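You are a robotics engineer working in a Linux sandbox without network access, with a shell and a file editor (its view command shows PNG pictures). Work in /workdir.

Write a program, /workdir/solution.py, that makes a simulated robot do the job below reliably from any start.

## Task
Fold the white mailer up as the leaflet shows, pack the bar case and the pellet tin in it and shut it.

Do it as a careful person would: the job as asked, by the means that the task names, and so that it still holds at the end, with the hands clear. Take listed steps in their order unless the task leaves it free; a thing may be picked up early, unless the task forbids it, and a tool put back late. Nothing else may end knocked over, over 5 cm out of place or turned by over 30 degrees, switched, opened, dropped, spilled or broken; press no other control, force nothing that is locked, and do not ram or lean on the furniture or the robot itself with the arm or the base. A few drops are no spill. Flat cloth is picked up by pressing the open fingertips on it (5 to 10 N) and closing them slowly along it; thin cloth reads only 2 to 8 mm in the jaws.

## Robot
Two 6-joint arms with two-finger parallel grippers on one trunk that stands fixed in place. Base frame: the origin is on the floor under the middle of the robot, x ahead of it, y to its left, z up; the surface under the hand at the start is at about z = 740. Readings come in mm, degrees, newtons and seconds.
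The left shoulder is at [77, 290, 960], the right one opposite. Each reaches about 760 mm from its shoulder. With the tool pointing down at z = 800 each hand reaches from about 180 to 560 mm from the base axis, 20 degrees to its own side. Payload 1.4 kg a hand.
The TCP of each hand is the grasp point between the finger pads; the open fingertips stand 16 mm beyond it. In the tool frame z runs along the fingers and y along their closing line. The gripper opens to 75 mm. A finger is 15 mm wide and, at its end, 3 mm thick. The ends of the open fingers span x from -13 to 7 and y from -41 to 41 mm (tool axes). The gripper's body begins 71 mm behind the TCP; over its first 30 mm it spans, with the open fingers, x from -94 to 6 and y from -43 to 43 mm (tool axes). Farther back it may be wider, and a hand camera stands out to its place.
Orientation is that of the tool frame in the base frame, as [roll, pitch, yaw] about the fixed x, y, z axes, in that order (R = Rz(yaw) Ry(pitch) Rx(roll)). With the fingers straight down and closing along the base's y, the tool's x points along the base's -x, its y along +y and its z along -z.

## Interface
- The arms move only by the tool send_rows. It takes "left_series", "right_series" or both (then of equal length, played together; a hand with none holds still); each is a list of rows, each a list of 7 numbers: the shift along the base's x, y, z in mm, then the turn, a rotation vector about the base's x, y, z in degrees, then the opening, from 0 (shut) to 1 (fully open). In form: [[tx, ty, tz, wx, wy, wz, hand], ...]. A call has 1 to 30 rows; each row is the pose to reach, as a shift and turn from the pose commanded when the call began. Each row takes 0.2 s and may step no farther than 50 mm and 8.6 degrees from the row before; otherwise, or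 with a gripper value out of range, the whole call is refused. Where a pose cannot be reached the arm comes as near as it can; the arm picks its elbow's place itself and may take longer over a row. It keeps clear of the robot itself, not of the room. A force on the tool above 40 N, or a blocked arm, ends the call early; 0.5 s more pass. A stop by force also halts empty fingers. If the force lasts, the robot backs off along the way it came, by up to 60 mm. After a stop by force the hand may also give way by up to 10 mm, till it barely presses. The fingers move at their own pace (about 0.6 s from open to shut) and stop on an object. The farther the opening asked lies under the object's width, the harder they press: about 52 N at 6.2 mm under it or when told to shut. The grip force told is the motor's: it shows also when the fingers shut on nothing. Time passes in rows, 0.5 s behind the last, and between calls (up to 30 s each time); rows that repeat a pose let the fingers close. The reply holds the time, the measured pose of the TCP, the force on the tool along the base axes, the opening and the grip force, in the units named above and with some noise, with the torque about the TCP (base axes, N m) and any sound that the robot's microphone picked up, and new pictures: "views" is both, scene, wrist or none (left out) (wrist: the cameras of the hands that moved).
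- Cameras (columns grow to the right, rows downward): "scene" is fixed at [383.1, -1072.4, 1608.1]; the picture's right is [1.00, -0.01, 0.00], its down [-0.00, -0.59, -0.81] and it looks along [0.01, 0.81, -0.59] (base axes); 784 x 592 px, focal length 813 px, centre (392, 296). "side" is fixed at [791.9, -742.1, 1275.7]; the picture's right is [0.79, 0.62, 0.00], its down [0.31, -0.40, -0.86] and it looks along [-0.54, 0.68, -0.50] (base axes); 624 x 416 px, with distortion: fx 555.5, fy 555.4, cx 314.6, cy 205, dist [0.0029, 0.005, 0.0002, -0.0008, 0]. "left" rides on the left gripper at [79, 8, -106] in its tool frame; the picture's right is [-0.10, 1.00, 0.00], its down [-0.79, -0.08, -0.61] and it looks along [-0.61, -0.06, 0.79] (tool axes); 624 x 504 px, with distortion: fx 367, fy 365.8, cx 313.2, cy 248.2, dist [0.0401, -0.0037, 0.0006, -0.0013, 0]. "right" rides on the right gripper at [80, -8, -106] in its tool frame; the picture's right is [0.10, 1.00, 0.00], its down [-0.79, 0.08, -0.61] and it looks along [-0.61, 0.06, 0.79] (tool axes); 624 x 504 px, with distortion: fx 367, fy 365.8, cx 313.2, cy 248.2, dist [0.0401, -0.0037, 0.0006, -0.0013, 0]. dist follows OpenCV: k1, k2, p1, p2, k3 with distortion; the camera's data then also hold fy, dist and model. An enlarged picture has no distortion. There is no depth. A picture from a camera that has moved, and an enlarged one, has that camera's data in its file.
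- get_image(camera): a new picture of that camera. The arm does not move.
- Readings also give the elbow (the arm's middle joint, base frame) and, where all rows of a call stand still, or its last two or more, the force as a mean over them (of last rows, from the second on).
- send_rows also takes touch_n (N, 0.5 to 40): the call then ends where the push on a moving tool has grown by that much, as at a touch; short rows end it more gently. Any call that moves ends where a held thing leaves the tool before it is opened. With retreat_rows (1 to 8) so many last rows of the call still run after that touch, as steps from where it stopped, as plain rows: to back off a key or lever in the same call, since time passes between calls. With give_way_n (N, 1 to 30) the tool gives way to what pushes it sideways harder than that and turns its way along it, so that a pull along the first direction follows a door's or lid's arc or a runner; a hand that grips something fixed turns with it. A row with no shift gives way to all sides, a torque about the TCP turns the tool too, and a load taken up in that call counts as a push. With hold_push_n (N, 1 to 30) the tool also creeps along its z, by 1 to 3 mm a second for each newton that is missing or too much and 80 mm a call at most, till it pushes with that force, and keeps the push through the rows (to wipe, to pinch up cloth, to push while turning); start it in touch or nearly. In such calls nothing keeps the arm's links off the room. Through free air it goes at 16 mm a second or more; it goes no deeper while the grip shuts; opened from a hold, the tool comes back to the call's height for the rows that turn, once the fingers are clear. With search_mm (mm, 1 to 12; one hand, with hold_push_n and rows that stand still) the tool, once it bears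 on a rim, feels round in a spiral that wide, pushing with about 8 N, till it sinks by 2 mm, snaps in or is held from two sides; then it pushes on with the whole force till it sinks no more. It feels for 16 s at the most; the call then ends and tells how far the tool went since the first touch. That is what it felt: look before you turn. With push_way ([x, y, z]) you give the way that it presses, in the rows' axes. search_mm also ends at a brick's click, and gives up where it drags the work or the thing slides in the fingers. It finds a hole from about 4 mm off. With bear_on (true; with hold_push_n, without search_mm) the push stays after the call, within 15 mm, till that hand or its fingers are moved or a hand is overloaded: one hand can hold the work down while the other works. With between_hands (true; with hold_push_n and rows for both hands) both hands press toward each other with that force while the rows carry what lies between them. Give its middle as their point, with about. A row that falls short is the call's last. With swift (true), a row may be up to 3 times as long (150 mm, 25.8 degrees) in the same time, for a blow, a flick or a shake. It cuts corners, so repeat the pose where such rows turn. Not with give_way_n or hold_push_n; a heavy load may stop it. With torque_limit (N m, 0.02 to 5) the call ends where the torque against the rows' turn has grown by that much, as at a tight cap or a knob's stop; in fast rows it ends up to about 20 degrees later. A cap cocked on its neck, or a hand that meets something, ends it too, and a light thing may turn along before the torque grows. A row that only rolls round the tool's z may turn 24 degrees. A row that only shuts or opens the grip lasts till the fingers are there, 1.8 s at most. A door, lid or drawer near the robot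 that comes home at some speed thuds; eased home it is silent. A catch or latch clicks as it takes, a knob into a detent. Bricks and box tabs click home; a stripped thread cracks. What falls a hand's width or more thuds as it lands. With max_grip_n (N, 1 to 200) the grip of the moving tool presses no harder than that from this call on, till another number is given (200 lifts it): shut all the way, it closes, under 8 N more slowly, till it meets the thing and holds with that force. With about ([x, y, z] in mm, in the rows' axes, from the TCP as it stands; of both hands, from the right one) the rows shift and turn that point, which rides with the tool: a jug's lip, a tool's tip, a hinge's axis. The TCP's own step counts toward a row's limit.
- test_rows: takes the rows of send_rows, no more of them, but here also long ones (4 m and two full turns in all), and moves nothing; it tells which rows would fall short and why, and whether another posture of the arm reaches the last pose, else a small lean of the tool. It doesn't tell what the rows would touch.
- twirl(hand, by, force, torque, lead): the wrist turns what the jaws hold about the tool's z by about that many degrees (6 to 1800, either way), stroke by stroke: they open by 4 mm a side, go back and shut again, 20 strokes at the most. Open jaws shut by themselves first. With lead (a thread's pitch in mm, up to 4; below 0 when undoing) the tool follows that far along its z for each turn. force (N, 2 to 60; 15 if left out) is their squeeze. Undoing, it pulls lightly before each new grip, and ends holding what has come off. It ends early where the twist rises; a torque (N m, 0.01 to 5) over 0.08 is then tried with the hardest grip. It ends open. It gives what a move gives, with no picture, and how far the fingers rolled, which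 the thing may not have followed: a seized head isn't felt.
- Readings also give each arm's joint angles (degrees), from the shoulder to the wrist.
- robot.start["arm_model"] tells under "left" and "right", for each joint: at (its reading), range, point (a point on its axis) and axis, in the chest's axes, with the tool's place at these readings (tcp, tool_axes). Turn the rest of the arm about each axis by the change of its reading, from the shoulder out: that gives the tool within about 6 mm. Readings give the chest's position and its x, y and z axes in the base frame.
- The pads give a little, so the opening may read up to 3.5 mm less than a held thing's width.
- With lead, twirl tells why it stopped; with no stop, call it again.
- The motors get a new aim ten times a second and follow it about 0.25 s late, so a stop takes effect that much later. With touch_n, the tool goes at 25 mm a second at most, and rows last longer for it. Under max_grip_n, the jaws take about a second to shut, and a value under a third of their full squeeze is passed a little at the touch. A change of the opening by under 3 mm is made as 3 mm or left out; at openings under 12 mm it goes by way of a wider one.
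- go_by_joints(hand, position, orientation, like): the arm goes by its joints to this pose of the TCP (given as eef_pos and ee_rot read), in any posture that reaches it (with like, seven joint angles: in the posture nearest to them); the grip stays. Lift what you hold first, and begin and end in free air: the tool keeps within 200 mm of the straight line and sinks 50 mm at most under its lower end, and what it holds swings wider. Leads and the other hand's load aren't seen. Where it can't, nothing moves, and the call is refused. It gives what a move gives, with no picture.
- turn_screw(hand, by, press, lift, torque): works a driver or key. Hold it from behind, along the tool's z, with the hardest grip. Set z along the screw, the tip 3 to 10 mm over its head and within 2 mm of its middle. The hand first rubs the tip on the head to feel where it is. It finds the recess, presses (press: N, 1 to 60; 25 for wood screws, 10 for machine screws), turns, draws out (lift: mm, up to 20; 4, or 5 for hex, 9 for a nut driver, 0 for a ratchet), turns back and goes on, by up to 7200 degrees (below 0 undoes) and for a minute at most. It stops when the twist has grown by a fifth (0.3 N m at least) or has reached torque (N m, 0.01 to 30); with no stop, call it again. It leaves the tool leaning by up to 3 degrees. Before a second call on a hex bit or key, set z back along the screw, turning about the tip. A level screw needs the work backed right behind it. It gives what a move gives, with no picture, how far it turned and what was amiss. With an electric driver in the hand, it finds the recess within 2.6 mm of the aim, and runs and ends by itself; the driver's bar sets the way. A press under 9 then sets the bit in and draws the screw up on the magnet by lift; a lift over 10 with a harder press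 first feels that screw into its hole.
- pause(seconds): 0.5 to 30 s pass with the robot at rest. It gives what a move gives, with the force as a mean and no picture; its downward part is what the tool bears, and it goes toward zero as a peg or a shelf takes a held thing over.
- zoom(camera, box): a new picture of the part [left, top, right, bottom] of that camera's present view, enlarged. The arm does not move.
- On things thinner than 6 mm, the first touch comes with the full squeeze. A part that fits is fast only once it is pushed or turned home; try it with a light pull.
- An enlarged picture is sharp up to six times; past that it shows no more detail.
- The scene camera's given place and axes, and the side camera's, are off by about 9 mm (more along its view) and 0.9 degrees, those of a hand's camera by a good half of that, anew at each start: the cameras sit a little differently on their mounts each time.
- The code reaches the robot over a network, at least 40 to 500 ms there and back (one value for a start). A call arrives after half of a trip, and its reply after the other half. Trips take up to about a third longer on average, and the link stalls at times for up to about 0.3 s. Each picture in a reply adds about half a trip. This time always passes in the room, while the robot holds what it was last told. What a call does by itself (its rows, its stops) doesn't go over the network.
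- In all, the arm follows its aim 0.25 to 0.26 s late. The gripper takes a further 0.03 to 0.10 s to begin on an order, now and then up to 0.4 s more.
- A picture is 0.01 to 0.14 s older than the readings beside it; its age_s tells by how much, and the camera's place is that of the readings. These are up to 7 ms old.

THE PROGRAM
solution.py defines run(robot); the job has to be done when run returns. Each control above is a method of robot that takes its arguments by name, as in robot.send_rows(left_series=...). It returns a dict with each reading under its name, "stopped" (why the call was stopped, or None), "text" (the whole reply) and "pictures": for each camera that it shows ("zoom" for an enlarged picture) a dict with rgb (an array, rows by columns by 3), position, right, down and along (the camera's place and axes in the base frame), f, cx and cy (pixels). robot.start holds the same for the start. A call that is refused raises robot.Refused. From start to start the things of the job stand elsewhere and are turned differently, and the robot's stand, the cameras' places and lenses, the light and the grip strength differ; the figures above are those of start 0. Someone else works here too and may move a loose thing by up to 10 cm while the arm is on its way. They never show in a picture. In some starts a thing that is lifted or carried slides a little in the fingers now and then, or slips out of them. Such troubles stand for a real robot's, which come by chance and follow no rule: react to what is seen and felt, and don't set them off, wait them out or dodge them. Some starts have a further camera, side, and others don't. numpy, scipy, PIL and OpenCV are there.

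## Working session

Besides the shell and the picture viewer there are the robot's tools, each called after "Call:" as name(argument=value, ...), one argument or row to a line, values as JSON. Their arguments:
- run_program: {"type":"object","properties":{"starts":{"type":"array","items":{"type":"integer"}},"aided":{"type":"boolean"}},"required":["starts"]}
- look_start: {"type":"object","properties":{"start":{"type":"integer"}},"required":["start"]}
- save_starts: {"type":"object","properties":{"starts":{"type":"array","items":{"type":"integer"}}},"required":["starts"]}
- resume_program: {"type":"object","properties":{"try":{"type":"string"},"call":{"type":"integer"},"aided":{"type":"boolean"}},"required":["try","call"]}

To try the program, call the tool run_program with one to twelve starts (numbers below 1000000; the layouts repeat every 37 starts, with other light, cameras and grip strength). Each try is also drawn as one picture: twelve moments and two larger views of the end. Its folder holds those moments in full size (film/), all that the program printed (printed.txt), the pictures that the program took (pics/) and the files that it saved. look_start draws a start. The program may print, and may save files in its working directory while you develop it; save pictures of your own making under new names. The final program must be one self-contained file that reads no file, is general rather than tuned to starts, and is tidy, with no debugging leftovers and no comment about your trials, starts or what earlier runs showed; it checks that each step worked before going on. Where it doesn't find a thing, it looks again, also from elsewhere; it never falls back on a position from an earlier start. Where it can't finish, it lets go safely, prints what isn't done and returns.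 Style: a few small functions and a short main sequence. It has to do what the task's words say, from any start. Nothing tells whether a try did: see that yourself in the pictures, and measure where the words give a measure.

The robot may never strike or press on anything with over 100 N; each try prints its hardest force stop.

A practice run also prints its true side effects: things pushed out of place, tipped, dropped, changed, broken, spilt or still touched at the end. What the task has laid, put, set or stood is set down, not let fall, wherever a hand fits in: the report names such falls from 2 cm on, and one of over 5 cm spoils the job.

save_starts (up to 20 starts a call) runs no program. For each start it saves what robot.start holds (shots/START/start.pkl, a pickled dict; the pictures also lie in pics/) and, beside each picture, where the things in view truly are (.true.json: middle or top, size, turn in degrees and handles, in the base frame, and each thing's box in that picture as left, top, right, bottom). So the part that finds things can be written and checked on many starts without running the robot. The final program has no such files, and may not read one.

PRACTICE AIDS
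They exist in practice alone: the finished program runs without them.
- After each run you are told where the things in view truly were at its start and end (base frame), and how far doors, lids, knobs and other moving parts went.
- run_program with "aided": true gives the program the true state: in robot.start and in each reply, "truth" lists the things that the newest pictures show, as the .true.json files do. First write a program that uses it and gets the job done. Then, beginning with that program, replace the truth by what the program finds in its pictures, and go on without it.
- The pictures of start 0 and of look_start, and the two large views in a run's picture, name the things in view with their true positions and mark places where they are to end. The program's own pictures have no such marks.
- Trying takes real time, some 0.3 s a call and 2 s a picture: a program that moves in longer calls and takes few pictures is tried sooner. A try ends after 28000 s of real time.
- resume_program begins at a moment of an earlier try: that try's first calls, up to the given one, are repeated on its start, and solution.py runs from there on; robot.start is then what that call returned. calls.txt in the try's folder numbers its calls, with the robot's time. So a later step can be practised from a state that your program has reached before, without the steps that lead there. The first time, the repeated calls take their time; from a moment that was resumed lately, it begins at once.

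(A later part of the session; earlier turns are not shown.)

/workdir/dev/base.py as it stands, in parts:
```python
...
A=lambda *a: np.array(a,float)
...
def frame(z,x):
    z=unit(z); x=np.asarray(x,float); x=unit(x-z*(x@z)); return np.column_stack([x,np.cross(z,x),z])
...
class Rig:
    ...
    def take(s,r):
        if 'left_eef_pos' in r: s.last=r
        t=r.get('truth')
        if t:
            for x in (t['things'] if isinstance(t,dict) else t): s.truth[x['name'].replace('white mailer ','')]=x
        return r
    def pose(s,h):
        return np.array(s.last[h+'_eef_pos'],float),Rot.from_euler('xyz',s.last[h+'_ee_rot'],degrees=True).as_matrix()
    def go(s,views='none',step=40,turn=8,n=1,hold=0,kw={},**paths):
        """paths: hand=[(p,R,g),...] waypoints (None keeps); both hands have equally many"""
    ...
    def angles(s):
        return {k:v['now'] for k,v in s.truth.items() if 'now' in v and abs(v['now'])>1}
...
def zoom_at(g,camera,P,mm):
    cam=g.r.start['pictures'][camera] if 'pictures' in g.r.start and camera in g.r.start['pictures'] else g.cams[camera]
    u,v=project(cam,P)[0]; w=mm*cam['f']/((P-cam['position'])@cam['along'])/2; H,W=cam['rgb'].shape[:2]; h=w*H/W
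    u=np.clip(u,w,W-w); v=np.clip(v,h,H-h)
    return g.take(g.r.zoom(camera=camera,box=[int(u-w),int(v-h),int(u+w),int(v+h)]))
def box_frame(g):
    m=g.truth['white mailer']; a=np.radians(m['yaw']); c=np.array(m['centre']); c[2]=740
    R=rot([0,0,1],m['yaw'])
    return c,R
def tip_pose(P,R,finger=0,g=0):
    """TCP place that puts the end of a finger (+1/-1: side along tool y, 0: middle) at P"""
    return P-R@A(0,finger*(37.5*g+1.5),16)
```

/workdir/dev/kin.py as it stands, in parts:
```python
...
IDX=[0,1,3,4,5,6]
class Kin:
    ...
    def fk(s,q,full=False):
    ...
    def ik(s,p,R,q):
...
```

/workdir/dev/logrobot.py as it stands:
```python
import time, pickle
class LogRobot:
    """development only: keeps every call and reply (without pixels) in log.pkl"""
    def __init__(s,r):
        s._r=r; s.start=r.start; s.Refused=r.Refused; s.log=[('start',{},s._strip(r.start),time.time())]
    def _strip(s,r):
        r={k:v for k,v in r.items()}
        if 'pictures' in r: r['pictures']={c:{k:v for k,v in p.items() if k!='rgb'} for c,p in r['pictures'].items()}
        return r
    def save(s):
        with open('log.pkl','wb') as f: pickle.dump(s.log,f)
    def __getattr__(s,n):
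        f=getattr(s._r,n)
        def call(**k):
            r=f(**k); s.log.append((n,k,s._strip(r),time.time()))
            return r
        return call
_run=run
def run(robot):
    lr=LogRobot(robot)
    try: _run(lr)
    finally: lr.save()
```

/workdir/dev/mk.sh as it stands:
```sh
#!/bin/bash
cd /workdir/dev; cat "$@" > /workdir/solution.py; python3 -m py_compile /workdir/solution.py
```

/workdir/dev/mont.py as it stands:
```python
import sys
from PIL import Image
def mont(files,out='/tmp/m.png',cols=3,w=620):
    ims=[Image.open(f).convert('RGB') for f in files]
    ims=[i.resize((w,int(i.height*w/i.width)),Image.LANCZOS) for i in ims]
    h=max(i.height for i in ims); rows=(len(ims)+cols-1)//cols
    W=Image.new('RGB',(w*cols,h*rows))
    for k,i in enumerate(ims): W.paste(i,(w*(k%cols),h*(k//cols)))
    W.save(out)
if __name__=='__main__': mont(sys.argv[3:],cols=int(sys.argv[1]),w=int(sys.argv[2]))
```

```bash
cd /workdir/dev && cat > e4.py <<'E'
KP=A(70,70,70,12,10,10)
def run(robot):
    t0=time.time()
    g=Rig(robot); kin={h:Kin(robot.start['arm_model'][h]) for h in('left','right')}
    c,B=box_frame(g); W=lambda x,y,z: c+B@A(x,y,z)
    X,Y,Z=B.T
    v={295:'ear',421:'front',345:'side'}[int(c[0])]
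    def st(tag,cam=None):
        if cam: g.take(robot.get_image(camera=cam))
        m=g.truth['white mailer']; p,R=g.pose('right'); tip=B.T@(p+R@A(0,0,16)-c)
        print(tag,g.angles(),m['centre'],m['yaw'],m['tilt'],'tip',tip,'F',B.T@A(*g.last['right_ft_force']))
    def T(h,P,R,F=(0,0,0)):
        q,e=kin[h].ik(tip_pose(P,R),R,np.array(g.last[h+'_joint angles'])[IDX])
        p,_,J,_,_=kin[h].fk(q,True); F=np.asarray(F,float); J[:3]/=1000
        tau=J.T@np.r_[F,np.cross((P-p)/1000,F)]
        p,R=kin[h].fk(q+np.degrees(tau/KP)); return (p,R,0)
    RL=frame(-Z+0.6*X,-Y)
    if v=='ear': H,out,L,hold=W(95,-80,1.5),X,50,W(-10,-60,0); RR=frame(-Z-0.36*out,-Y)
    if v=='side': H,out,L,hold=W(150,0,1.5),X,75,W(-10,0,0); RR=frame(-Z-0.36*out,-Y)
    if v=='front': H,out,L,hold=W(60,-54,1.5),-Y,61,W(-60,0,0); RR=frame(-Z-0.36*out,X)
    if v=='front': RR=frame(-Z-0.36*out,-X)
    E=H+out*(L+7)-Z*1.5
    g.go(left=[T('left',hold+Z*50,RL)],right=[T('right',E+Z*50,RR)])
    g.go(left=[T('left',hold+Z*3,RL,-10*Z)],right=[T('right',E,RR,-3*Z)],step=16)
    p,R=g.pose('right'); dz=(p+R@A(0,0,16))[2]-740
    g.take(robot.pause(seconds=1)); st('down')
    arc=lambda a,r=L:H+dz*Z-1.5*Z+r*(out*np.cos(np.radians(a))+Z*np.sin(np.radians(a)))
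    rad=lambda a:-(out*np.cos(np.radians(a))+Z*np.sin(np.radians(a)))
    g.go(right=[T('right',arc(0,L+7)+0.3*Z,RR),T('right',arc(0),RR,5*rad(0))],step=5); st('pushed')
    for a0,a1 in((0,20),(20,50),(50,90)):
        g.go(right=[T('right',arc(a),RR,5*rad(a)) for a in range(a0+5,a1+1,5)]); st(f'arc{a1}')
    zoom_at(g,'scene',H,250)
    g.go(right=[T('right',arc(90,L+20),RR)],step=10); st('free','scene')
    g.take(robot.pause(seconds=3)); st('later')
    g.go(right=[T('right',arc(0,L+15)+Z*L,RR),T('right',arc(0,L+15)+Z*5,RR),T('right',arc(0,L-15)+Z*5,RR),T('right',arc(45,L-15),RR)],step=12); st('under')
    g.go(right=[T('right',arc(a,L-15),RR) for a in(60,75,90)]); g.take(robot.pause(seconds=1)); st('90')
    g.go(right=[T('right',arc(a,L-15),RR) for a in(105,120,135,150)]); g.take(robot.pause(seconds=1)); st('150')
    g.go(right=[T('right',arc(a,L-15),RR) for a in(120,90,60,30)]+[T('right',arc(10,L+20),RR)]); st('free','scene')
    g.take(robot.pause(seconds=3)); st('later')
E
./mk.sh base.py kin.py e4.py logrobot.py
```

```text
(no output)
```

Call:
run_program(
  starts=[29,18,24],
  aided=true,
)

```text
start 29: the program ran to its end; ended at 33 s after 19 calls; force stops 0; side effects: none; picture: runs/007_start29/film.png
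truly, at the start (base frame, mm): white mailer middle [295.0, -10.0, 741.0], turned -87.0 degrees; bar case middle [456.0, 367.0, 748.0], turned 36.0 degrees; white mailer inside top [299.0, -9.0, 743.0], turned -87.0 degrees; pellet tin middle [430.0, -239.0, 748.0], turned 76.0 degrees; white mailer left outer wall middle [289.0, 119.0, 741.0], turned to -0.0 degrees (shut 90.0, open 0.0); white mailer left wall top middle [287.0, 153.0, 741.0], turned to 0.0 degrees (shut 90.0, open 0.0); white mailer left inner wall middle [286.0, 186.0, 741.0], turned to 0.0 degrees (shut 90.0, open 0.0); white mailer left back ear middle [372.0, 113.0, 741.0], turned to 0.0 degrees (shut 90.0, open 0.0); white mailer left front ear middle [206.0, 105.0, 741.0], turned to -0.0 degrees (shut 90.0, open 0.0); white mailer left lid wing middle [457.0, 107.0, 741.0], turned to 0.0 degrees (shut 90.0, open 0.0); white mailer back wall middle [379.0, -6.0, 741.0], turned to -0.0 degrees (shut 90.0, open 0.0); white mailer front wall middle [210.0, -13.0, 741.0], turned to 0.0 degrees (shut 90.0, open 0.0); white mailer right front ear middle [217.0, -132.0, 741.0], turned to -0.0 degrees (shut 90.0, open 0.0); white mailer right outer wall middle [300.0, -138.0, 741.0], turned to -0.0 degrees (shut 90.0, open 0.0); white mailer lid middle [462.0, -2.0, 741.0], turned to -0.0 degrees (shut 90.0, open 0.0); white mailer right wall top middle [302.0, -172.0, 741.0], turned to 0.0 degrees (shut 90.0, open 0.0)
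truly, at the end (base frame, mm): white mailer middle [295.0, -10.0, 741.0], turned -87.0 degrees; bar case middle [456.0, 367.0, 748.0], turned 36.0 degrees; white mailer inside top [299.0, -9.0, 743.0], turned -87.0 degrees; pellet tin middle [430.0, -239.0, 748.0], turned 76.0 degrees; white mailer front wall middle [210.0, -13.0, 741.0], turned to 0.0 degrees (shut 90.0, open 0.0); white mailer right front ear middle [217.0, -132.0, 741.0], turned to -0.0 degrees (shut 90.0, open 0.0); white mailer left front ear middle [206.0, 105.0, 741.0], turned to -0.0 degrees (shut 90.0, open 0.0); white mailer right wall top middle [302.0, -172.0, 741.0], turned to 0.0 degrees (shut 90.0, open 0.0); white mailer right inner wall middle [303.0, -206.0, 741.0], turned to 0.0 degrees (shut 90.0, open 0.0); white mailer right outer wall middle [300.0, -138.0, 741.0], turned to -0.0 degrees (shut 90.0, open 0.0); white mailer left outer wall middle [289.0, 119.0, 741.0], turned to -0.0 degrees (shut 90.0, open 0.0); white mailer left wall top middle [287.0, 153.0, 741.0], turned to 0.0 degrees (shut 90.0, open 0.0); white mailer back wall middle [379.0, -6.0, 741.0], turned to -0.0 degrees (shut 90.0, open 0.0); white mailer left back ear middle [372.0, 113.0, 741.0], turned to 0.0 degrees (shut 90.0, open 0.0); white mailer left inner wall middle [286.0, 186.0, 741.0], turned to 0.0 degrees (shut 90.0, open 0.0); white mailer right back ear middle [383.0, -124.0, 741.0], turned to 0.0 degrees (shut 90.0, open 0.0)
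truly, parts that move: white mailer left outer wall turns from 90 (shut) to 0 (open) degrees: -0 at the start, -0 to -0 on the way, -0 at the end; white mailer left wall top turns from 90 (shut) to 0 (open) degrees: 0 at the start, 0 to 0 on the way, 0 at the end; white mailer left inner wall turns from 90 (shut) to 0 (open) degrees: 0 at the start, 0 to 0 on the way, 0 at the end; white mailer left back ear turns from 90 (shut) to 0 (open) degrees: 0 at the start, 0 to 0 on the way, 0 at the end; white mailer left front ear turns from 90 (shut) to 0 (open) degrees: -0 at the start, -0 to -0 on the way, -0 at the end; white mailer left lid wing turns from 90 (shut) to 0 (open) degrees: 0 at the start, 0 to 0 on the way, 0 at the end; white mailer back wall turns from 90 (shut) to 0 (open) degrees: -0 at the start, -0 to -0 on the way, -0 at the end; white mailer front wall turns from 90 (shut) to 0 (open) degrees: 0 at the start, 0 to 0 on the way, 0 at the end
down {} [295.0, -10.0, 741.0] -87.0 0 tip [153.9 -79.3  25.1] F [-0.2 -0.2  0.3]
pushed {} [295.0, -10.0, 741.0] -87.0 0 tip [125.7 -74.4  59.4] F [-0.  -0.3 -0.5]
arc20 {} [295.0, -10.0, 741.0] -87.0 0 tip [125.4 -76.   72.7] F [ 0.8 -0.1  0.1]
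arc50 {} [295.0, -10.0, 741.0] -87.0 0 tip [119.2 -78.7  87.7] F [0.4 0.5 0.8]
arc90 {} [295.0, -10.0, 741.0] -87.0 0 tip [103.9 -85.2  92.8] F [ 0.6 -1.2 -0.5]
free {} [295.0, -10.0, 741.0] -87.0 0 tip [ 94.5 -79.5 119.4] F [ 0.4 -0.7 -0.7]
later {} [295.0, -10.0, 741.0] -87.0 0 tip [ 94.6 -79.4 119.5] F [-0.2 -0.5 -0.8]
under {} [295.0, -10.0, 741.0] -87.0 0 tip [118.7 -80.   75. ] F [ 1.2 -0.4  0.1]
90 {} [295.0, -10.0, 741.0] -87.0 0 tip [ 93.4 -79.3  87.3] F [ 0.3 -1.  -0.1]
150 {} [295.0, -10.0, 741.0] -87.0 0 tip [ 64.  -80.5  70.2] F [0.  0.5 0.2]
free {} [295.0, -10.0, 741.0] -87.0 0 tip [161.2 -77.9  64.2] F [-0.8 -0.1  0.2]
later {} [295.0, -10.0, 741.0] -87.0 0 tip [161.5 -77.9  64.1] F [0.  0.4 0. ]

start 18: the program ran to its end; ended at 36 s after 19 calls; force stops 0; side effects: sample mailer is still touched; picture: runs/007_start18/film.png
truly, at the start (base frame, mm): white mailer middle [421.0, 50.0, 741.0], turned -91.0 degrees; bar case middle [316.0, 280.0, 748.0], turned 22.0 degrees; white mailer inside top [425.0, 50.0, 743.0], turned -91.0 degrees; pellet tin middle [334.0, -201.0, 748.0], turned -62.0 degrees; white mailer left front ear middle [340.0, 170.0, 741.0], turned to -0.0 degrees (shut 90.0, open 0.0); white mailer front wall middle [337.0, 51.0, 741.0], turned to 0.0 degrees (shut 90.0, open 0.0); white mailer left outer wall middle [423.0, 179.0, 741.0], turned to -0.0 degrees (shut 90.0, open 0.0); white mailer left wall top middle [423.0, 213.0, 741.0], turned to 0.0 degrees (shut 90.0, open 0.0); white mailer left inner wall middle [424.0, 246.0, 741.0], turned to 0.0 degrees (shut 90.0, open 0.0); white mailer left back ear middle [506.0, 168.0, 741.0], turned to 0.0 degrees (shut 90.0, open 0.0); white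 mailer right front ear middle [337.0, -67.0, 741.0], turned to -0.0 degrees (shut 90.0, open 0.0); white mailer back wall middle [506.0, 49.0, 741.0], turned to -0.0 degrees (shut 90.0, open 0.0); white mailer right inner wall middle [419.0, -146.0, 741.0], turned to 0.0 degrees (shut 90.0, open 0.0); white mailer right outer wall middle [420.0, -79.0, 741.0], turned to -0.0 degrees (shut 90.0, open 0.0); white mailer left lid wing middle [591.0, 158.0, 741.0], turned to 0.0 degrees (shut 90.0, open 0.0); white mailer right wall top middle [420.0, -113.0, 741.0], turned to 0.0 degrees (shut 90.0, open 0.0)
truly, at the end (base frame, mm): white mailer middle [422.0, 50.0, 741.0], turned -91.0 degrees; bar case middle [316.0, 280.0, 748.0], turned 22.0 degrees; white mailer inside top [426.0, 50.0, 743.0], turned -91.0 degrees; pellet tin middle [334.0, -201.0, 748.0], turned -62.0 degrees; white mailer left outer wall middle [423.0, 179.0, 741.0], turned to 0.0 degrees (shut 90.0, open 0.0); white mailer left front ear middle [340.0, 170.0, 742.0], turned to 0.0 degrees (shut 90.0, open 0.0); white mailer left wall top middle [423.0, 213.0, 742.0], turned to -0.0 degrees (shut 90.0, open 0.0); white mailer right front ear middle [337.0, -68.0, 742.0], turned to 0.0 degrees (shut 90.0, open 0.0); white mailer left back ear middle [506.0, 168.0, 742.0], turned to 0.0 degrees (shut 90.0, open 0.0); white mailer front wall middle [338.0, 51.0, 741.0], turned to 0.0 degrees (shut 90.0, open 0.0); white mailer left inner wall middle [424.0, 246.0, 741.0], turned to -0.0 degrees (shut 90.0, open 0.0); white mailer back wall middle [506.0, 49.0, 741.0], turned to 0.0 degrees (shut 90.0, open 0.0); white mailer right outer wall middle [420.0, -79.0, 742.0], turned to 0.0 degrees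 (shut 90.0, open 0.0); white mailer left lid wing middle [591.0, 158.0, 742.0], turned to 0.0 degrees (shut 90.0, open 0.0); white mailer right wall top middle [420.0, -113.0, 742.0], turned to -0.0 degrees (shut 90.0, open 0.0); white mailer lid middle [589.0, 48.0, 741.0], turned to -0.0 degrees (shut 90.0, open 0.0)
truly, parts that move: white mailer left front ear turns from 90 (shut) to 0 (open) degrees: -0 at the start, -0 to -0 on the way, 0 at the end; white mailer front wall turns from 90 (shut) to 0 (open) degrees: 0 at the start, 0 to 0 on the way, 0 at the end; white mailer left outer wall turns from 90 (shut) to 0 (open) degrees: -0 at the start, -0 to -0 on the way, 0 at the end; white mailer left wall top turns from 90 (shut) to 0 (open) degrees: 0 at the start, 0 to 0 on the way, -0 at the end; white mailer left inner wall turns from 90 (shut) to 0 (open) degrees: 0 at the start, 0 to 0 on the way, -0 at the end; white mailer left back ear turns from 90 (shut) to 0 (open) degrees: 0 at the start, 0 to 0 on the way, 0 at the end; white mailer right front ear turns from 90 (shut) to 0 (open) degrees: -0 at the start, -0 to -0 on the way, 0 at the end; white mailer back wall turns from 90 (shut) to 0 (open) degrees: -0 at the start, -0 to -0 on the way, 0 at the end
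down {} [421.0, 50.0, 741.0] -91.0 0 tip [  75.9 -144.2    0.4] F [ 4.3 -2.8 15.4]
pushed {} [422.0, 50.0, 741.0] -91.0 0 tip [  68.9 -115.7    2.1] F [ 1.2 -2.3  0.6]
arc20 {} [422.0, 50.0, 741.0] -91.0 0 tip [  70.  -112.7   16.2] F [ 0.  -0.3  0.2]
arc50 {} [422.0, 50.0, 741.0] -91.0 0 tip [  78.9 -105.8   31.1] F [ 0.2 -1.5 -0.7]
arc90 {} [422.0, 50.0, 741.0] -91.0 0 tip [ 82.6 -90.   35. ] F [-0.1 -0.4  1.1]
free {} [422.0, 50.0, 741.0] -91.0 0 tip [ 67.3 -73.   70.6] F [-0.5  0.7 -0.2]
later {} [422.0, 50.0, 741.0] -91.0 0 tip [ 67.2 -73.   70.5] F [-0.7 -0.2 -0.6]
under {} [422.0, 50.0, 741.0] -91.0 0 tip [  71.9 -152.9   11.1] F [ 0.  -0.4  0.2]
90 {} [422.0, 50.0, 741.0] -91.0 0 tip [  71.6 -119.3   23.7] F [ 0.7 -1.   0.2]
150 {} [422.0, 50.0, 741.0] -91.0 0 tip [ 70.2 -78.6   4. ] F [ 0.4 -0.6  1.7]
free {} [422.0, 50.0, 741.0] -91.0 0 tip [  73.2 -151.4    9.7] F [-0.3 -0.9 -0.5]
later {} [422.0, 50.0, 741.0] -91.0 0 tip [  73.2 -153.2    9.4] F [ 0.3 -0.5  0.4]

start 24: the program ran to its end; ended at 34 s after 19 calls; force stops 0; side effects: sample mailer is still touched; picture: runs/007_start24/film.png
truly, at the start (base frame, mm): white mailer middle [345.0, -67.0, 741.0], turned -90.0 degrees; bar case middle [478.0, 192.0, 748.0], turned -89.0 degrees; white mailer inside top [349.0, -66.0, 743.0], turned -90.0 degrees; pellet tin middle [399.0, -358.0, 748.0], turned -109.0 degrees; white mailer left front ear middle [261.0, 51.0, 741.0], turned to -0.0 degrees (shut 90.0, open 0.0); white mailer right inner wall middle [347.0, -263.0, 741.0], turned to 0.0 degrees (shut 90.0, open 0.0); white mailer right wall top middle [346.0, -229.0, 741.0], turned to 0.0 degrees (shut 90.0, open 0.0); white mailer right outer wall middle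 [346.0, -196.0, 741.0], turned to -0.0 degrees (shut 90.0, open 0.0); white mailer left outer wall middle [344.0, 62.0, 741.0], turned to -0.0 degrees (shut 90.0, open 0.0); white mailer left wall top middle [344.0, 96.0, 741.0], turned to 0.0 degrees (shut 90.0, open 0.0); white mailer right back ear middle [429.0, -185.0, 741.0], turned to 0.0 degrees (shut 90.0, open 0.0); white mailer left inner wall middle [343.0, 130.0, 741.0], turned to 0.0 degrees (shut 90.0, open 0.0); white mailer front wall middle [261.0, -67.0, 741.0], turned to 0.0 degrees (shut 90.0, open 0.0); white mailer right front ear middle [263.0, -186.0, 741.0], turned to -0.0 degrees (shut 90.0, open 0.0); white mailer right lid wing middle [514.0, -175.0, 741.0], turned to 0.0 degrees (shut 90.0, open 0.0); white mailer left back ear middle [427.0, 53.0, 741.0], turned to 0.0 degrees (shut 90.0, open 0.0)
truly, at the end (base frame, mm): white mailer middle [345.0, -67.0, 741.0], turned -90.0 degrees; bar case middle [478.0, 192.0, 748.0], turned -89.0 degrees; white mailer inside top [349.0, -67.0, 743.0], turned -90.0 degrees; pellet tin middle [399.0, -358.0, 748.0], turned -109.0 degrees; white mailer right inner wall middle [347.0, -263.0, 742.0], turned to 0.1 degrees (shut 90.0, open 0.0); white mailer left outer wall middle [344.0, 62.0, 741.0], turned to 0.0 degrees (shut 90.0, open 0.0); white mailer right wall top middle [346.0, -230.0, 742.0], turned to -0.0 degrees (shut 90.0, open 0.0); white mailer front wall middle [261.0, -67.0, 741.0], turned to 0.0 degrees (shut 90.0, open 0.0); white mailer back wall middle [430.0, -66.0, 741.0], turned to 0.0 degrees (shut 90.0, open 0.0); white mailer left front ear middle [261.0, 51.0, 741.0], turned to 0.0 degrees (shut 90.0, open 0.0);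 white mailer left back ear middle [427.0, 53.0, 741.0], turned to 0.0 degrees (shut 90.0, open 0.0); white mailer right outer wall middle [346.0, -196.0, 742.0], turned to 0.0 degrees (shut 90.0, open 0.0); white mailer left wall top middle [344.0, 96.0, 741.0], turned to -0.0 degrees (shut 90.0, open 0.0); white mailer right front ear middle [263.0, -186.0, 742.0], turned to 0.0 degrees (shut 90.0, open 0.0); white mailer left inner wall middle [343.0, 129.0, 741.0], turned to -0.0 degrees (shut 90.0, open 0.0); white mailer right back ear middle [429.0, -185.0, 741.0], turned to 0.0 degrees (shut 90.0, open 0.0)
truly, parts that move: white mailer left front ear turns from 90 (shut) to 0 (open) degrees: -0 at the start, -0 to -0 on the way, 0 at the end; white mailer right inner wall turns from 90 (shut) to 0 (open) degrees: 0 at the start, 0 to 0.5 on the way, 0.1 at the end; white mailer right wall top turns from 90 (shut) to 0 (open) degrees: 0 at the start, 0 to 0.4 on the way, -0 at the end; white mailer right outer wall turns from 90 (shut) to 0 (open) degrees: -0 at the start, -0 to -0 on the way, 0 at the end; white mailer left outer wall turns from 90 (shut) to 0 (open) degrees: -0 at the start, -0 to -0 on the way, 0 at the end; white mailer left wall top turns from 90 (shut) to 0 (open) degrees: 0 at the start, 0 to 0 on the way, -0 at the end; white mailer right back ear turns from 90 (shut) to 0 (open) degrees: 0 at the start, 0 to 0 on the way, 0 at the end; white mailer left inner wall turns from 90 (shut) to 0 (open) degrees: 0 at the start, 0 to 0 on the way, -0 at the end
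down {} [345.0, -67.0, 741.0] -90.0 0 tip [233.8   0.3   0.7] F [0.4 0.1 4.8]
pushed {} [345.0, -67.0, 741.0] -90.0 0 tip [223.1  -0.2   1.5] F [ 5.4 -0.3  0.3]
arc20 {} [345.0, -67.0, 741.0] -90.0 0 tip [210.   -1.9  24.1] F [-0.1  0.4 -0.2]
arc50 {} [345.0, -67.0, 741.0] -90.0 0 tip [187.4  -5.1  52. ] F [ 0.6  1.5 -0.1]
arc90 {} [345.0, -67.0, 741.0] -90.0 0 tip [156.   -4.2  64.8] F [-0.2 -0.4 -0.1]
free {} [345.0, -67.0, 741.0] -90.0 0 tip [151.9  -0.1  92.4] F [-0.8  2.5 -0.2]
later {} [345.0, -67.0, 741.0] -90.0 0 tip [150.8  -0.4  92.4] F [-0.5  1.6 -0.2]
under {} [345.0, -67.0, 741.0] -90.0 0 tip [193.6  -2.2  39.8] F [ 0.   1.1 -0.7]
90 {} [345.0, -67.0, 741.0] -90.0 0 tip [151.5  -2.3  57.3] F [-0.1 -0.4  0.2]
150 {} [345.0, -67.0, 741.0] -90.0 0 tip [97.4  2.  32.6] F [ 0.5  0.9 -0.1]
free {} [345.0, -67.0, 741.0] -90.0 0 tip [241.8  -1.   16.7] F [-1.  -0.6  0.4]
later {} [345.0, -67.0, 741.0] -90.0 0 tip [242.   -0.7  16.8] F [ 0.3 -0.3 -0.3]
```

```bash
cd /workdir/dev && cat > e5.py <<'E'
KP=A(70,70,70,12,10,10)
def run(robot):
    g=Rig(robot); kin={h:Kin(robot.start['arm_model'][h]) for h in('left','right')}
    c,B=box_frame(g); W=lambda x,y,z: c+B@A(x,y,z)
    X,Y,Z=B.T
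    tilt={324:0.12,421:0.8,345:0.36}[int(c[0])]
    TIP={'left':A(0,0,16),'right':A(-1,-38.5,16)}
    def st(tag,cam=None):
        if cam: g.take(robot.get_image(camera=cam))
        m=g.truth['white mailer']; p,R=g.pose('right'); tip=B.T@(p+R@TIP['right']-c)
        a=np.radians(np.cumsum([g.truth['right '+k]['now'] for k in('outer wall','wall top','inner wall')]))
        print(tag,[g.truth['right '+k]['now'] for k in('outer wall','wall top','inner wall')],m['centre'][:2],m['tilt'],'tip',tip,'edge',A(98+np.cos(a)@[61,7,59],np.sin(a)@[61,7,59]),'F',B.T@A(*g.last['right_ft_force']))
    def T(h,P,R,F=(0,0,0)):
        q,e=kin[h].ik(P-R@TIP[h],R,np.array(g.last[h+'_joint angles'])[IDX])
        p,_,J,_,_=kin[h].fk(q,True); F=np.asarray(F,float); J[:3]/=1000
        tau=J.T@np.r_[F,np.cross((P-p)/1000,F)]
        p,R=kin[h].fk(q+np.degrees(tau/KP)); return (p,R,1 if h=='right' else 0)
    RL=frame(-Z+0.6*X,-Y)
    H,out,L,hold=W(120,0,1.5),X,105,W(-10,0,0); RR=frame(-Z-tilt*out,-Y)
    E=H+out*(L+6)-Z*1.5
    g.go(left=[T('left',hold+Z*50,RL)],right=[T('right',E+Z*50,RR)])
    g.take(robot.get_image(camera='right'))
    g.go(left=[T('left',hold+Z*3,RL,-12*Z)],right=[T('right',E,RR,-3*Z)],step=16)
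    p,R=g.pose('right'); dz=(p+R@TIP['right'])[2]-740
    st('down')
    arc=lambda a,r=L:H+dz*Z-1.5*Z+r*(out*np.cos(np.radians(a))+Z*np.sin(np.radians(a)))
    rad=lambda a:-(out*np.cos(np.radians(a))+Z*np.sin(np.radians(a)))
    g.go(right=[T('right',arc(0,L+6),RR,-Z*0.5),T('right',arc(0),RR,7*rad(0)-Z*1.5)],step=5); st('pushed')
    g.take(robot.zoom(camera='right',box=[100,110,320,290]))
    for a in(3,6,10,15,22,30):
        g.go(right=[T('right',arc(a),RR,6*rad(a))],step=3); st(f'arc{a}')
        if a in(6,15): g.take(robot.zoom(camera='right',box=[100,110,320,290]))
    g.go(right=[T('right',arc(a),RR,5*rad(a)) for a in range(35,61,5)]); st('arc60')
    g.go(right=[T('right',arc(30,L+30),RR)],step=15); st('free','scene')
E
./mk.sh base.py kin.py e5.py logrobot.py
```

```text
(no output)
```

Call:
run_program(
  starts=[13,18,24],
  aided=true,
)

```text
start 13: the program ran to its end; ended at 20 s after 16 calls; force stops 0; side effects: sample mailer is still touched; picture: runs/008_start13/film.png
truly, at the start (base frame, mm): white mailer middle [324.0, 10.0, 741.0], turned -97.0 degrees; bar case middle [430.0, 322.0, 748.0], turned -153.0 degrees; white mailer inside top [328.0, 10.0, 743.0], turned -97.0 degrees; pellet tin middle [478.0, -222.0, 748.0], turned -60.0 degrees; white mailer right front ear middle [226.0, -97.0, 741.0], turned to -0.0 degrees (shut 90.0, open 0.0); white mailer right outer wall middle [308.0, -118.0, 741.0], turned to -0.0 degrees (shut 90.0, open 0.0); white mailer right wall top middle [304.0, -151.0, 741.0], turned to 0.0 degrees (shut 90.0, open 0.0); white mailer front wall middle [240.0, 21.0, 741.0], turned to 0.0 degrees (shut 90.0, open 0.0); white mailer right inner wall middle [299.0, -184.0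, 741.0], turned to 0.0 degrees (shut 90.0, open 0.0); white mailer right back ear middle [391.0, -118.0, 741.0], turned to 0.0 degrees (shut 90.0, open 0.0); white mailer back wall middle [408.0, 0.0, 741.0], turned to -0.0 degrees (shut 90.0, open 0.0); white mailer left front ear middle [256.0, 138.0, 741.0], turned to -0.0 degrees (shut 90.0, open 0.0); white mailer right lid wing middle [477.0, -119.0, 741.0], turned to 0.0 degrees (shut 90.0, open 0.0); white mailer left outer wall middle [339.0, 138.0, 741.0], turned to -0.0 degrees (shut 90.0, open 0.0); white mailer lid middle [490.0, -10.0, 741.0], turned to -0.0 degrees (shut 90.0, open 0.0); white mailer left back ear middle [421.0, 118.0, 741.0], turned to 0.0 degrees (shut 90.0, open 0.0)
truly, at the end (base frame, mm): white mailer middle [324.0, 10.0, 741.0], turned -97.0 degrees; bar case middle [430.0, 322.0, 748.0], turned -153.0 degrees; white mailer inside top [328.0, 10.0, 743.0], turned -97.0 degrees; pellet tin middle [478.0, -222.0, 748.0], turned -60.0 degrees; white mailer right inner wall middle [300.0, -184.0, 743.0], turned to -0.5 degrees (shut 90.0, open 0.0); white mailer front wall middle [240.0, 21.0, 742.0], turned to 0.0 degrees (shut 90.0, open 0.0); white mailer right wall top middle [304.0, -151.0, 742.0], turned to 0.1 degrees (shut 90.0, open 0.0); white mailer left outer wall middle [339.0, 138.0, 742.0], turned to 0.0 degrees (shut 90.0, open 0.0); white mailer back wall middle [408.0, 0.0, 741.0], turned to 0.0 degrees (shut 90.0, open 0.0); white mailer right outer wall middle [308.0, -118.0, 742.0], turned to 0.9 degrees (shut 90.0, open 0.0); white mailer left front ear middle [256.0, 138.0, 742.0], turned to -0.0 degrees (shut 90.0, open 0.0); white mailer left back ear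 middle [421.0, 118.0, 741.0], turned to 0.0 degrees (shut 90.0, open 0.0); white mailer left wall top middle [344.0, 172.0, 742.0], turned to -0.0 degrees (shut 90.0, open 0.0); white mailer right front ear middle [227.0, -97.0, 742.0], turned to -0.0 degrees (shut 90.0, open 0.0); white mailer right back ear middle [392.0, -118.0, 741.0], turned to 0.0 degrees (shut 90.0, open 0.0); white mailer left inner wall middle [348.0, 205.0, 742.0], turned to -0.0 degrees (shut 90.0, open 0.0)
truly, parts that move: white mailer right front ear turns from 90 (shut) to 0 (open) degrees: -0 at the start, -0 to -0 on the way, -0 at the end; white mailer right outer wall turns from 90 (shut) to 0 (open) degrees: -0 at the start, -0 to 5.4 on the way, 0.9 at the end; white mailer right wall top turns from 90 (shut) to 0 (open) degrees: 0 at the start, 0 to 11.6 on the way, 0.1 at the end; white mailer front wall turns from 90 (shut) to 0 (open) degrees: 0 at the start, 0 to 0 on the way, 0 at the end; white mailer right inner wall turns from 90 (shut) to 0 (open) degrees: 0 at the start, -0.5 to 11.4 on the way, -0.5 at the end; white mailer right back ear turns from 90 (shut) to 0 (open) degrees: 0 at the start, 0 to 0 on the way, 0 at the end; white mailer back wall turns from 90 (shut) to 0 (open) degrees: -0 at the start, -0 to -0 on the way, 0 at the end; white mailer left front ear turns from 90 (shut) to 0 (open) degrees: -0 at the start, -0 to -0 on the way, -0 at the end
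down [0.0, -0.0, -0.0] [324.0, 10.0] 0 tip [232.2  -0.3  -0.6] edge [225.   0.] F [0.1 0.1 5.8]
pushed [0.0, -0.0, 0.0] [324.0, 10.0] 0 tip [223.1  -0.3   0.5] edge [225.   0.] F [7.4 0.7 1.2]
arc3 [1.5, 0.2, 0.0] [324.0, 10.0] 0 tip [223.7  -0.1   4.1] edge [225.    3.6] F [ 5.4 -0.2 -0.2]
arc6 [2.0, 2.1, 1.9] [324.0, 10.0] 0 tip [223.4  -0.5   9.5] edge [224.6   8.8] F [ 4.8 -0.3  0.5]
arc10 [2.9, 4.1, 3.8] [324.0, 10.0] 0 tip [222.4  -0.3  15.6] edge [223.8  15. ] F [ 5.2 -0.3 -0.6]
arc15 [3.4, 7.3, 7.0] [324.0, 10.0] 0 tip [220.8  -0.3  23.4] edge [222.   22.9] F [5.8 0.9 0.3]
arc22 [5.4, 11.6, 11.4] [324.0, 10.0] 0 tip [216.4  -0.3  36.5] edge [217.3  35.8] F [ 6.5 -0.9  1.2]
arc30 [0.9, 0.1, -0.5] [324.0, 10.0] 0 tip [189.5   1.7  50.9] edge [225.    1.6] F [-0.   0.1  0.6]
arc60 [0.9, 0.1, -0.5] [324.0, 10.0] 0 tip [163.4   1.   84.8] edge [225.    1.6] F [ 0.7  0.3 -0.4]
free [0.9, 0.1, -0.5] [324.0, 10.0] 0 tip [235.5   0.1  66. ] edge [225.    1.6] F [-1.4 -0.2 -0.2]

start 18: the program ran to its end; ended at 20 s after 16 calls; force stops 0; side effects: sample mailer is still touched; picture: runs/008_start18/film.png
truly, at the start (base frame, mm): white mailer middle [421.0, 50.0, 741.0], turned -91.0 degrees; bar case middle [316.0, 280.0, 748.0], turned 22.0 degrees; white mailer inside top [425.0, 50.0, 743.0], turned -91.0 degrees; pellet tin middle [334.0, -201.0, 748.0], turned -62.0 degrees; white mailer left front ear middle [340.0, 170.0, 741.0], turned to -0.0 degrees (shut 90.0, open 0.0); white mailer front wall middle [337.0, 51.0, 741.0], turned to 0.0 degrees (shut 90.0, open 0.0); white mailer left outer wall middle [423.0, 179.0, 741.0], turned to -0.0 degrees (shut 90.0, open 0.0); white mailer left wall top middle [423.0, 213.0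, 741.0], turned to 0.0 degrees (shut 90.0, open 0.0); white mailer left inner wall middle [424.0, 246.0, 741.0], turned to 0.0 degrees (shut 90.0, open 0.0); white mailer left back ear middle [506.0, 168.0, 741.0], turned to 0.0 degrees (shut 90.0, open 0.0); white mailer right front ear middle [337.0, -67.0, 741.0], turned to -0.0 degrees (shut 90.0, open 0.0); white mailer back wall middle [506.0, 49.0, 741.0], turned to -0.0 degrees (shut 90.0, open 0.0); white mailer right inner wall middle [419.0, -146.0, 741.0], turned to 0.0 degrees (shut 90.0, open 0.0); white mailer right outer wall middle [420.0, -79.0, 741.0], turned to -0.0 degrees (shut 90.0, open 0.0); white mailer left lid wing middle [591.0, 158.0, 741.0], turned to 0.0 degrees (shut 90.0, open 0.0); white mailer right wall top middle [420.0, -113.0, 741.0], turned to 0.0 degrees (shut 90.0, open 0.0)
truly, at the end (base frame, mm): white mailer middle [422.0, 50.0, 741.0], turned -91.0 degrees; bar case middle [316.0, 280.0, 748.0], turned 22.0 degrees; white mailer inside top [426.0, 50.0, 743.0], turned -91.0 degrees; pellet tin middle [334.0, -201.0, 748.0], turned -62.0 degrees; white mailer front wall middle [337.0, 51.0, 741.0], turned to 0.0 degrees (shut 90.0, open 0.0); white mailer left outer wall middle [423.0, 179.0, 741.0], turned to 0.0 degrees (shut 90.0, open 0.0); white mailer right inner wall middle [419.0, -146.0, 744.0], turned to 1.1 degrees (shut 90.0, open 0.0); white mailer back wall middle [506.0, 49.0, 741.0], turned to 0.0 degrees (shut 90.0, open 0.0); white mailer left front ear middle [340.0, 170.0, 741.0], turned to 0.0 degrees (shut 90.0, open 0.0); white mailer right wall top middle [420.0, -113.0, 742.0], turned to 1.3 degrees (shut 90.0, open 0.0); white mailer left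 back ear middle [506.0, 168.0, 741.0], turned to 0.0 degrees (shut 90.0, open 0.0); white mailer left wall top middle [423.0, 213.0, 741.0], turned to -0.0 degrees (shut 90.0, open 0.0); white mailer right outer wall middle [420.0, -79.0, 742.0], turned to 0.4 degrees (shut 90.0, open 0.0); white mailer right front ear middle [337.0, -67.0, 742.0], turned to 0.0 degrees (shut 90.0, open 0.0); white mailer right back ear middle [503.0, -69.0, 741.0], turned to 0.0 degrees (shut 90.0, open 0.0); white mailer left inner wall middle [424.0, 246.0, 741.0], turned to -0.0 degrees (shut 90.0, open 0.0)
truly, parts that move: white mailer left front ear turns from 90 (shut) to 0 (open) degrees: -0 at the start, -0 to -0 on the way, 0 at the end; white mailer front wall turns from 90 (shut) to 0 (open) degrees: 0 at the start, 0 to 0 on the way, 0 at the end; white mailer left outer wall turns from 90 (shut) to 0 (open) degrees: -0 at the start, -0 to -0 on the way, 0 at the end; white mailer left wall top turns from 90 (shut) to 0 (open) degrees: 0 at the start, 0 to 0 on the way, -0 at the end; white mailer left inner wall turns from 90 (shut) to 0 (open) degrees: 0 at the start, 0 to 0 on the way, -0 at the end; white mailer left back ear turns from 90 (shut) to 0 (open) degrees: 0 at the start, 0 to 0 on the way, 0 at the end; white mailer right front ear turns from 90 (shut) to 0 (open) degrees: -0 at the start, -0 to -0 on the way, 0 at the end; white mailer back wall turns from 90 (shut) to 0 (open) degrees: -0 at the start, -0 to -0 on the way, 0 at the end
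down [0.0, 0.0, 0.0] [421.0, 50.0] 0 tip [234.6  -3.7   3.7] edge [225.   0.] F [ 0.9 -1.8  6.9]
pushed [0.0, -0.0, 0.0] [421.0, 50.0] 0 tip [221.   -1.4   5.7] edge [225.   0.] F [8.5 2.2 0.3]
arc3 [0.9, 0.2, 0.0] [422.0, 50.0] 0 tip [221.5  -1.4   7.8] edge [225.    2.2] F [ 6.3  1.1 -0.2]
arc6 [0.4, 1.3, 1.1] [422.0, 50.0] 0 tip [203.3  -6.1  18. ] edge [224.9   3.5] F [ 0.6 -0.1 -0.3]
arc10 [0.4, 1.3, 1.1] [422.0, 50.0] 0 tip [201.5  -4.   24.7] edge [224.9   3.5] F [ 0.6 -0.4 -0.7]
arc15 [0.4, 1.3, 1.1] [422.0, 50.0] 0 tip [200.4  -5.1  30.9] edge [224.9   3.5] F [-1.  -0.7 -0.5]
arc22 [0.4, 1.3, 1.1] [422.0, 50.0] 0 tip [196.7  -5.7  43.6] edge [224.9   3.5] F [ 0.2  1.5 -1. ]
arc30 [0.4, 1.3, 1.1] [422.0, 50.0] 0 tip [193.3  -6.4  52.7] edge [224.9   3.5] F [ 0.2  1.4 -1.8]
arc60 [0.4, 1.3, 1.1] [422.0, 50.0] 0 tip [169.6  -6.9  80.8] edge [224.9   3.5] F [-0.2  1.1 -0.2]
free [0.4, 1.3, 1.1] [422.0, 50.0] 0 tip [236.1   3.   72.7] edge [224.9   3.5] F [ 0.7  0.1 -0.3]

start 24: the program ran to its end; ended at 18 s after 16 calls; force stops 0; side effects: sample mailer is still touched; picture: runs/008_start24/film.png
truly, at the start (base frame, mm): white mailer middle [345.0, -67.0, 741.0], turned -90.0 degrees; bar case middle [478.0, 192.0, 748.0], turned -89.0 degrees; white mailer inside top [349.0, -66.0, 743.0], turned -90.0 degrees; pellet tin middle [399.0, -358.0, 748.0], turned -109.0 degrees; white mailer left front ear middle [261.0, 51.0, 741.0], turned to -0.0 degrees (shut 90.0, open 0.0); white mailer right inner wall middle [347.0, -263.0, 741.0], turned to 0.0 degrees (shut 90.0, open 0.0); white mailer right wall top middle [346.0, -229.0, 741.0], turned to 0.0 degrees (shut 90.0, open 0.0); white mailer right outer wall middle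 [346.0, -196.0, 741.0], turned to -0.0 degrees (shut 90.0, open 0.0); white mailer left outer wall middle [344.0, 62.0, 741.0], turned to -0.0 degrees (shut 90.0, open 0.0); white mailer left wall top middle [344.0, 96.0, 741.0], turned to 0.0 degrees (shut 90.0, open 0.0); white mailer right back ear middle [429.0, -185.0, 741.0], turned to 0.0 degrees (shut 90.0, open 0.0); white mailer left inner wall middle [343.0, 130.0, 741.0], turned to 0.0 degrees (shut 90.0, open 0.0); white mailer front wall middle [261.0, -67.0, 741.0], turned to 0.0 degrees (shut 90.0, open 0.0); white mailer right front ear middle [263.0, -186.0, 741.0], turned to -0.0 degrees (shut 90.0, open 0.0); white mailer right lid wing middle [514.0, -175.0, 741.0], turned to 0.0 degrees (shut 90.0, open 0.0); white mailer left back ear middle [427.0, 53.0, 741.0], turned to 0.0 degrees (shut 90.0, open 0.0)
truly, at the end (base frame, mm): white mailer middle [345.0, -67.0, 741.0], turned -90.0 degrees; bar case middle [478.0, 192.0, 748.0], turned -89.0 degrees; white mailer inside top [349.0, -66.0, 743.0], turned -90.0 degrees; pellet tin middle [399.0, -358.0, 748.0], turned -109.0 degrees; white mailer left outer wall middle [344.0, 62.0, 742.0], turned to 0.0 degrees (shut 90.0, open 0.0); white mailer front wall middle [261.0, -67.0, 742.0], turned to 0.0 degrees (shut 90.0, open 0.0); white mailer right inner wall middle [347.0, -263.0, 742.0], turned to -1.6 degrees (shut 90.0, open 0.0); white mailer back wall middle [430.0, -66.0, 741.0], turned to -0.0 degrees (shut 90.0, open 0.0); white mailer right wall top middle [346.0, -229.0, 742.0], turned to 2.0 degrees (shut 90.0, open 0.0); white mailer left front ear middle [261.0, 51.0, 742.0], turned to 0.0 degrees (shut 90.0, open 0.0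); white mailer left back ear middle [427.0, 53.0, 742.0], turned to 0.0 degrees (shut 90.0, open 0.0); white mailer left wall top middle [344.0, 96.0, 742.0], turned to -0.0 degrees (shut 90.0, open 0.0); white mailer right outer wall middle [346.0, -196.0, 742.0], turned to 0.2 degrees (shut 90.0, open 0.0); white mailer right front ear middle [263.0, -186.0, 742.0], turned to -0.0 degrees (shut 90.0, open 0.0); white mailer right back ear middle [429.0, -185.0, 741.0], turned to 0.0 degrees (shut 90.0, open 0.0); white mailer left inner wall middle [343.0, 130.0, 742.0], turned to -0.0 degrees (shut 90.0, open 0.0)
truly, parts that move: white mailer left front ear turns from 90 (shut) to 0 (open) degrees: -0 at the start, -0 to -0 on the way, 0 at the end; white mailer right inner wall turns from 90 (shut) to 0 (open) degrees: 0 at the start, -1.6 to 14.1 on the way, -1.6 at the end; white mailer right wall top turns from 90 (shut) to 0 (open) degrees: 0 at the start, 0 to 14.7 on the way, 2 at the end; white mailer right outer wall turns from 90 (shut) to 0 (open) degrees: -0 at the start, -0 to 7.8 on the way, 0.2 at the end; white mailer left outer wall turns from 90 (shut) to 0 (open) degrees: -0 at the start, -0 to -0 on the way, 0 at the end; white mailer left wall top turns from 90 (shut) to 0 (open) degrees: 0 at the start, 0 to 0 on the way, -0 at the end; white mailer right back ear turns from 90 (shut) to 0 (open) degrees: 0 at the start, 0 to 0 on the way, 0 at the end; white mailer left inner wall turns from 90 (shut) to 0 (open) degrees: 0 at the start, 0 to 0 on the way, -0 at the end
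down [0.0, -0.0, -0.0] [345.0, -67.0] 0 tip [232.   -0.1  -0.5] edge [225.   0.] F [1.4 0.6 6. ]
pushed [-0.0, -0.0, -0.0] [345.0, -67.0] 0 tip [220.5  -0.7   0.5] edge [225.   0.] F [ 7.2 -2.   4.4]
arc3 [0.9, -0.0, -0.0] [345.0, -67.0] 0 tip [221.   -1.1   2.9] edge [225.   2.] F [ 6.1  0.5 -0.1]
arc6 [2.0, 1.0, 0.8] [345.0, -67.0] 0 tip [220.8  -1.1   7.4] edge [224.8   6.4] F [5.3 0.5 0.1]
arc10 [3.0, 3.1, 2.8] [345.0, -67.0] 0 tip [220.4  -1.1  13.7] edge [224.2  13.1] F [ 4.1 -0.2 -0.2]
arc15 [3.9, 6.5, 6.2] [345.0, -67.0] 0 tip [218.6  -0.9  22.8] edge [222.3  22.3] F [4.9 0.2 0.4]
arc22 [5.8, 10.7, 10.3] [345.0, -67.0] 0 tip [214.6  -0.5  35.1] edge [218.1  34.8] F [ 4.8  0.8 -0.4]
arc30 [7.8, 14.7, 14.1] [345.0, -67.0] 0 tip [208.8  -0.9  46.5] edge [212.3  46.1] F [ 3.7 -1.5  1.3]
arc60 [0.2, 2.0, -1.6] [345.0, -67.0] 0 tip [166.4  -3.6  81.2] edge [225.    1.1] F [ 0.1 -1.3 -0.7]
free [0.2, 2.0, -1.6] [345.0, -67.0] 0 tip [234.6   1.1  68.8] edge [225.    1.1] F [ 0.2 -0.5  0.2]
```

```bash
cd /workdir; python3 dev/mont.py 3 520 runs/008_start24/pics/*zoom.png runs/008_start13/pics/*zoom.png; python3 - <<'E'
import os
os.environ['MUJOCO_GL']='osmesa'
try:
    import mujoco
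    m=mujoco.MjModel.from_xml_string('<mujoco><worldbody><geom size="1"/></worldbody></mujoco>'); r=mujoco.Renderer(m); print('osmesa ok')
except Exception as e: print('osmesa',repr(e)[:200])
E
MUJOCO_GL=egl python3 -c "
import mujoco
m=mujoco.MjModel.from_xml_string('<mujoco><worldbody><geom size=\"1\"/></worldbody></mujoco>'); r=mujoco.Renderer(m); print('egl ok')" 2>&1 | tail -1
```

```text
osmesa AttributeError("'NoneType' object has no attribute 'glGetError'")
AttributeError: 'NoneType' object has no attribute 'eglQueryString'
```

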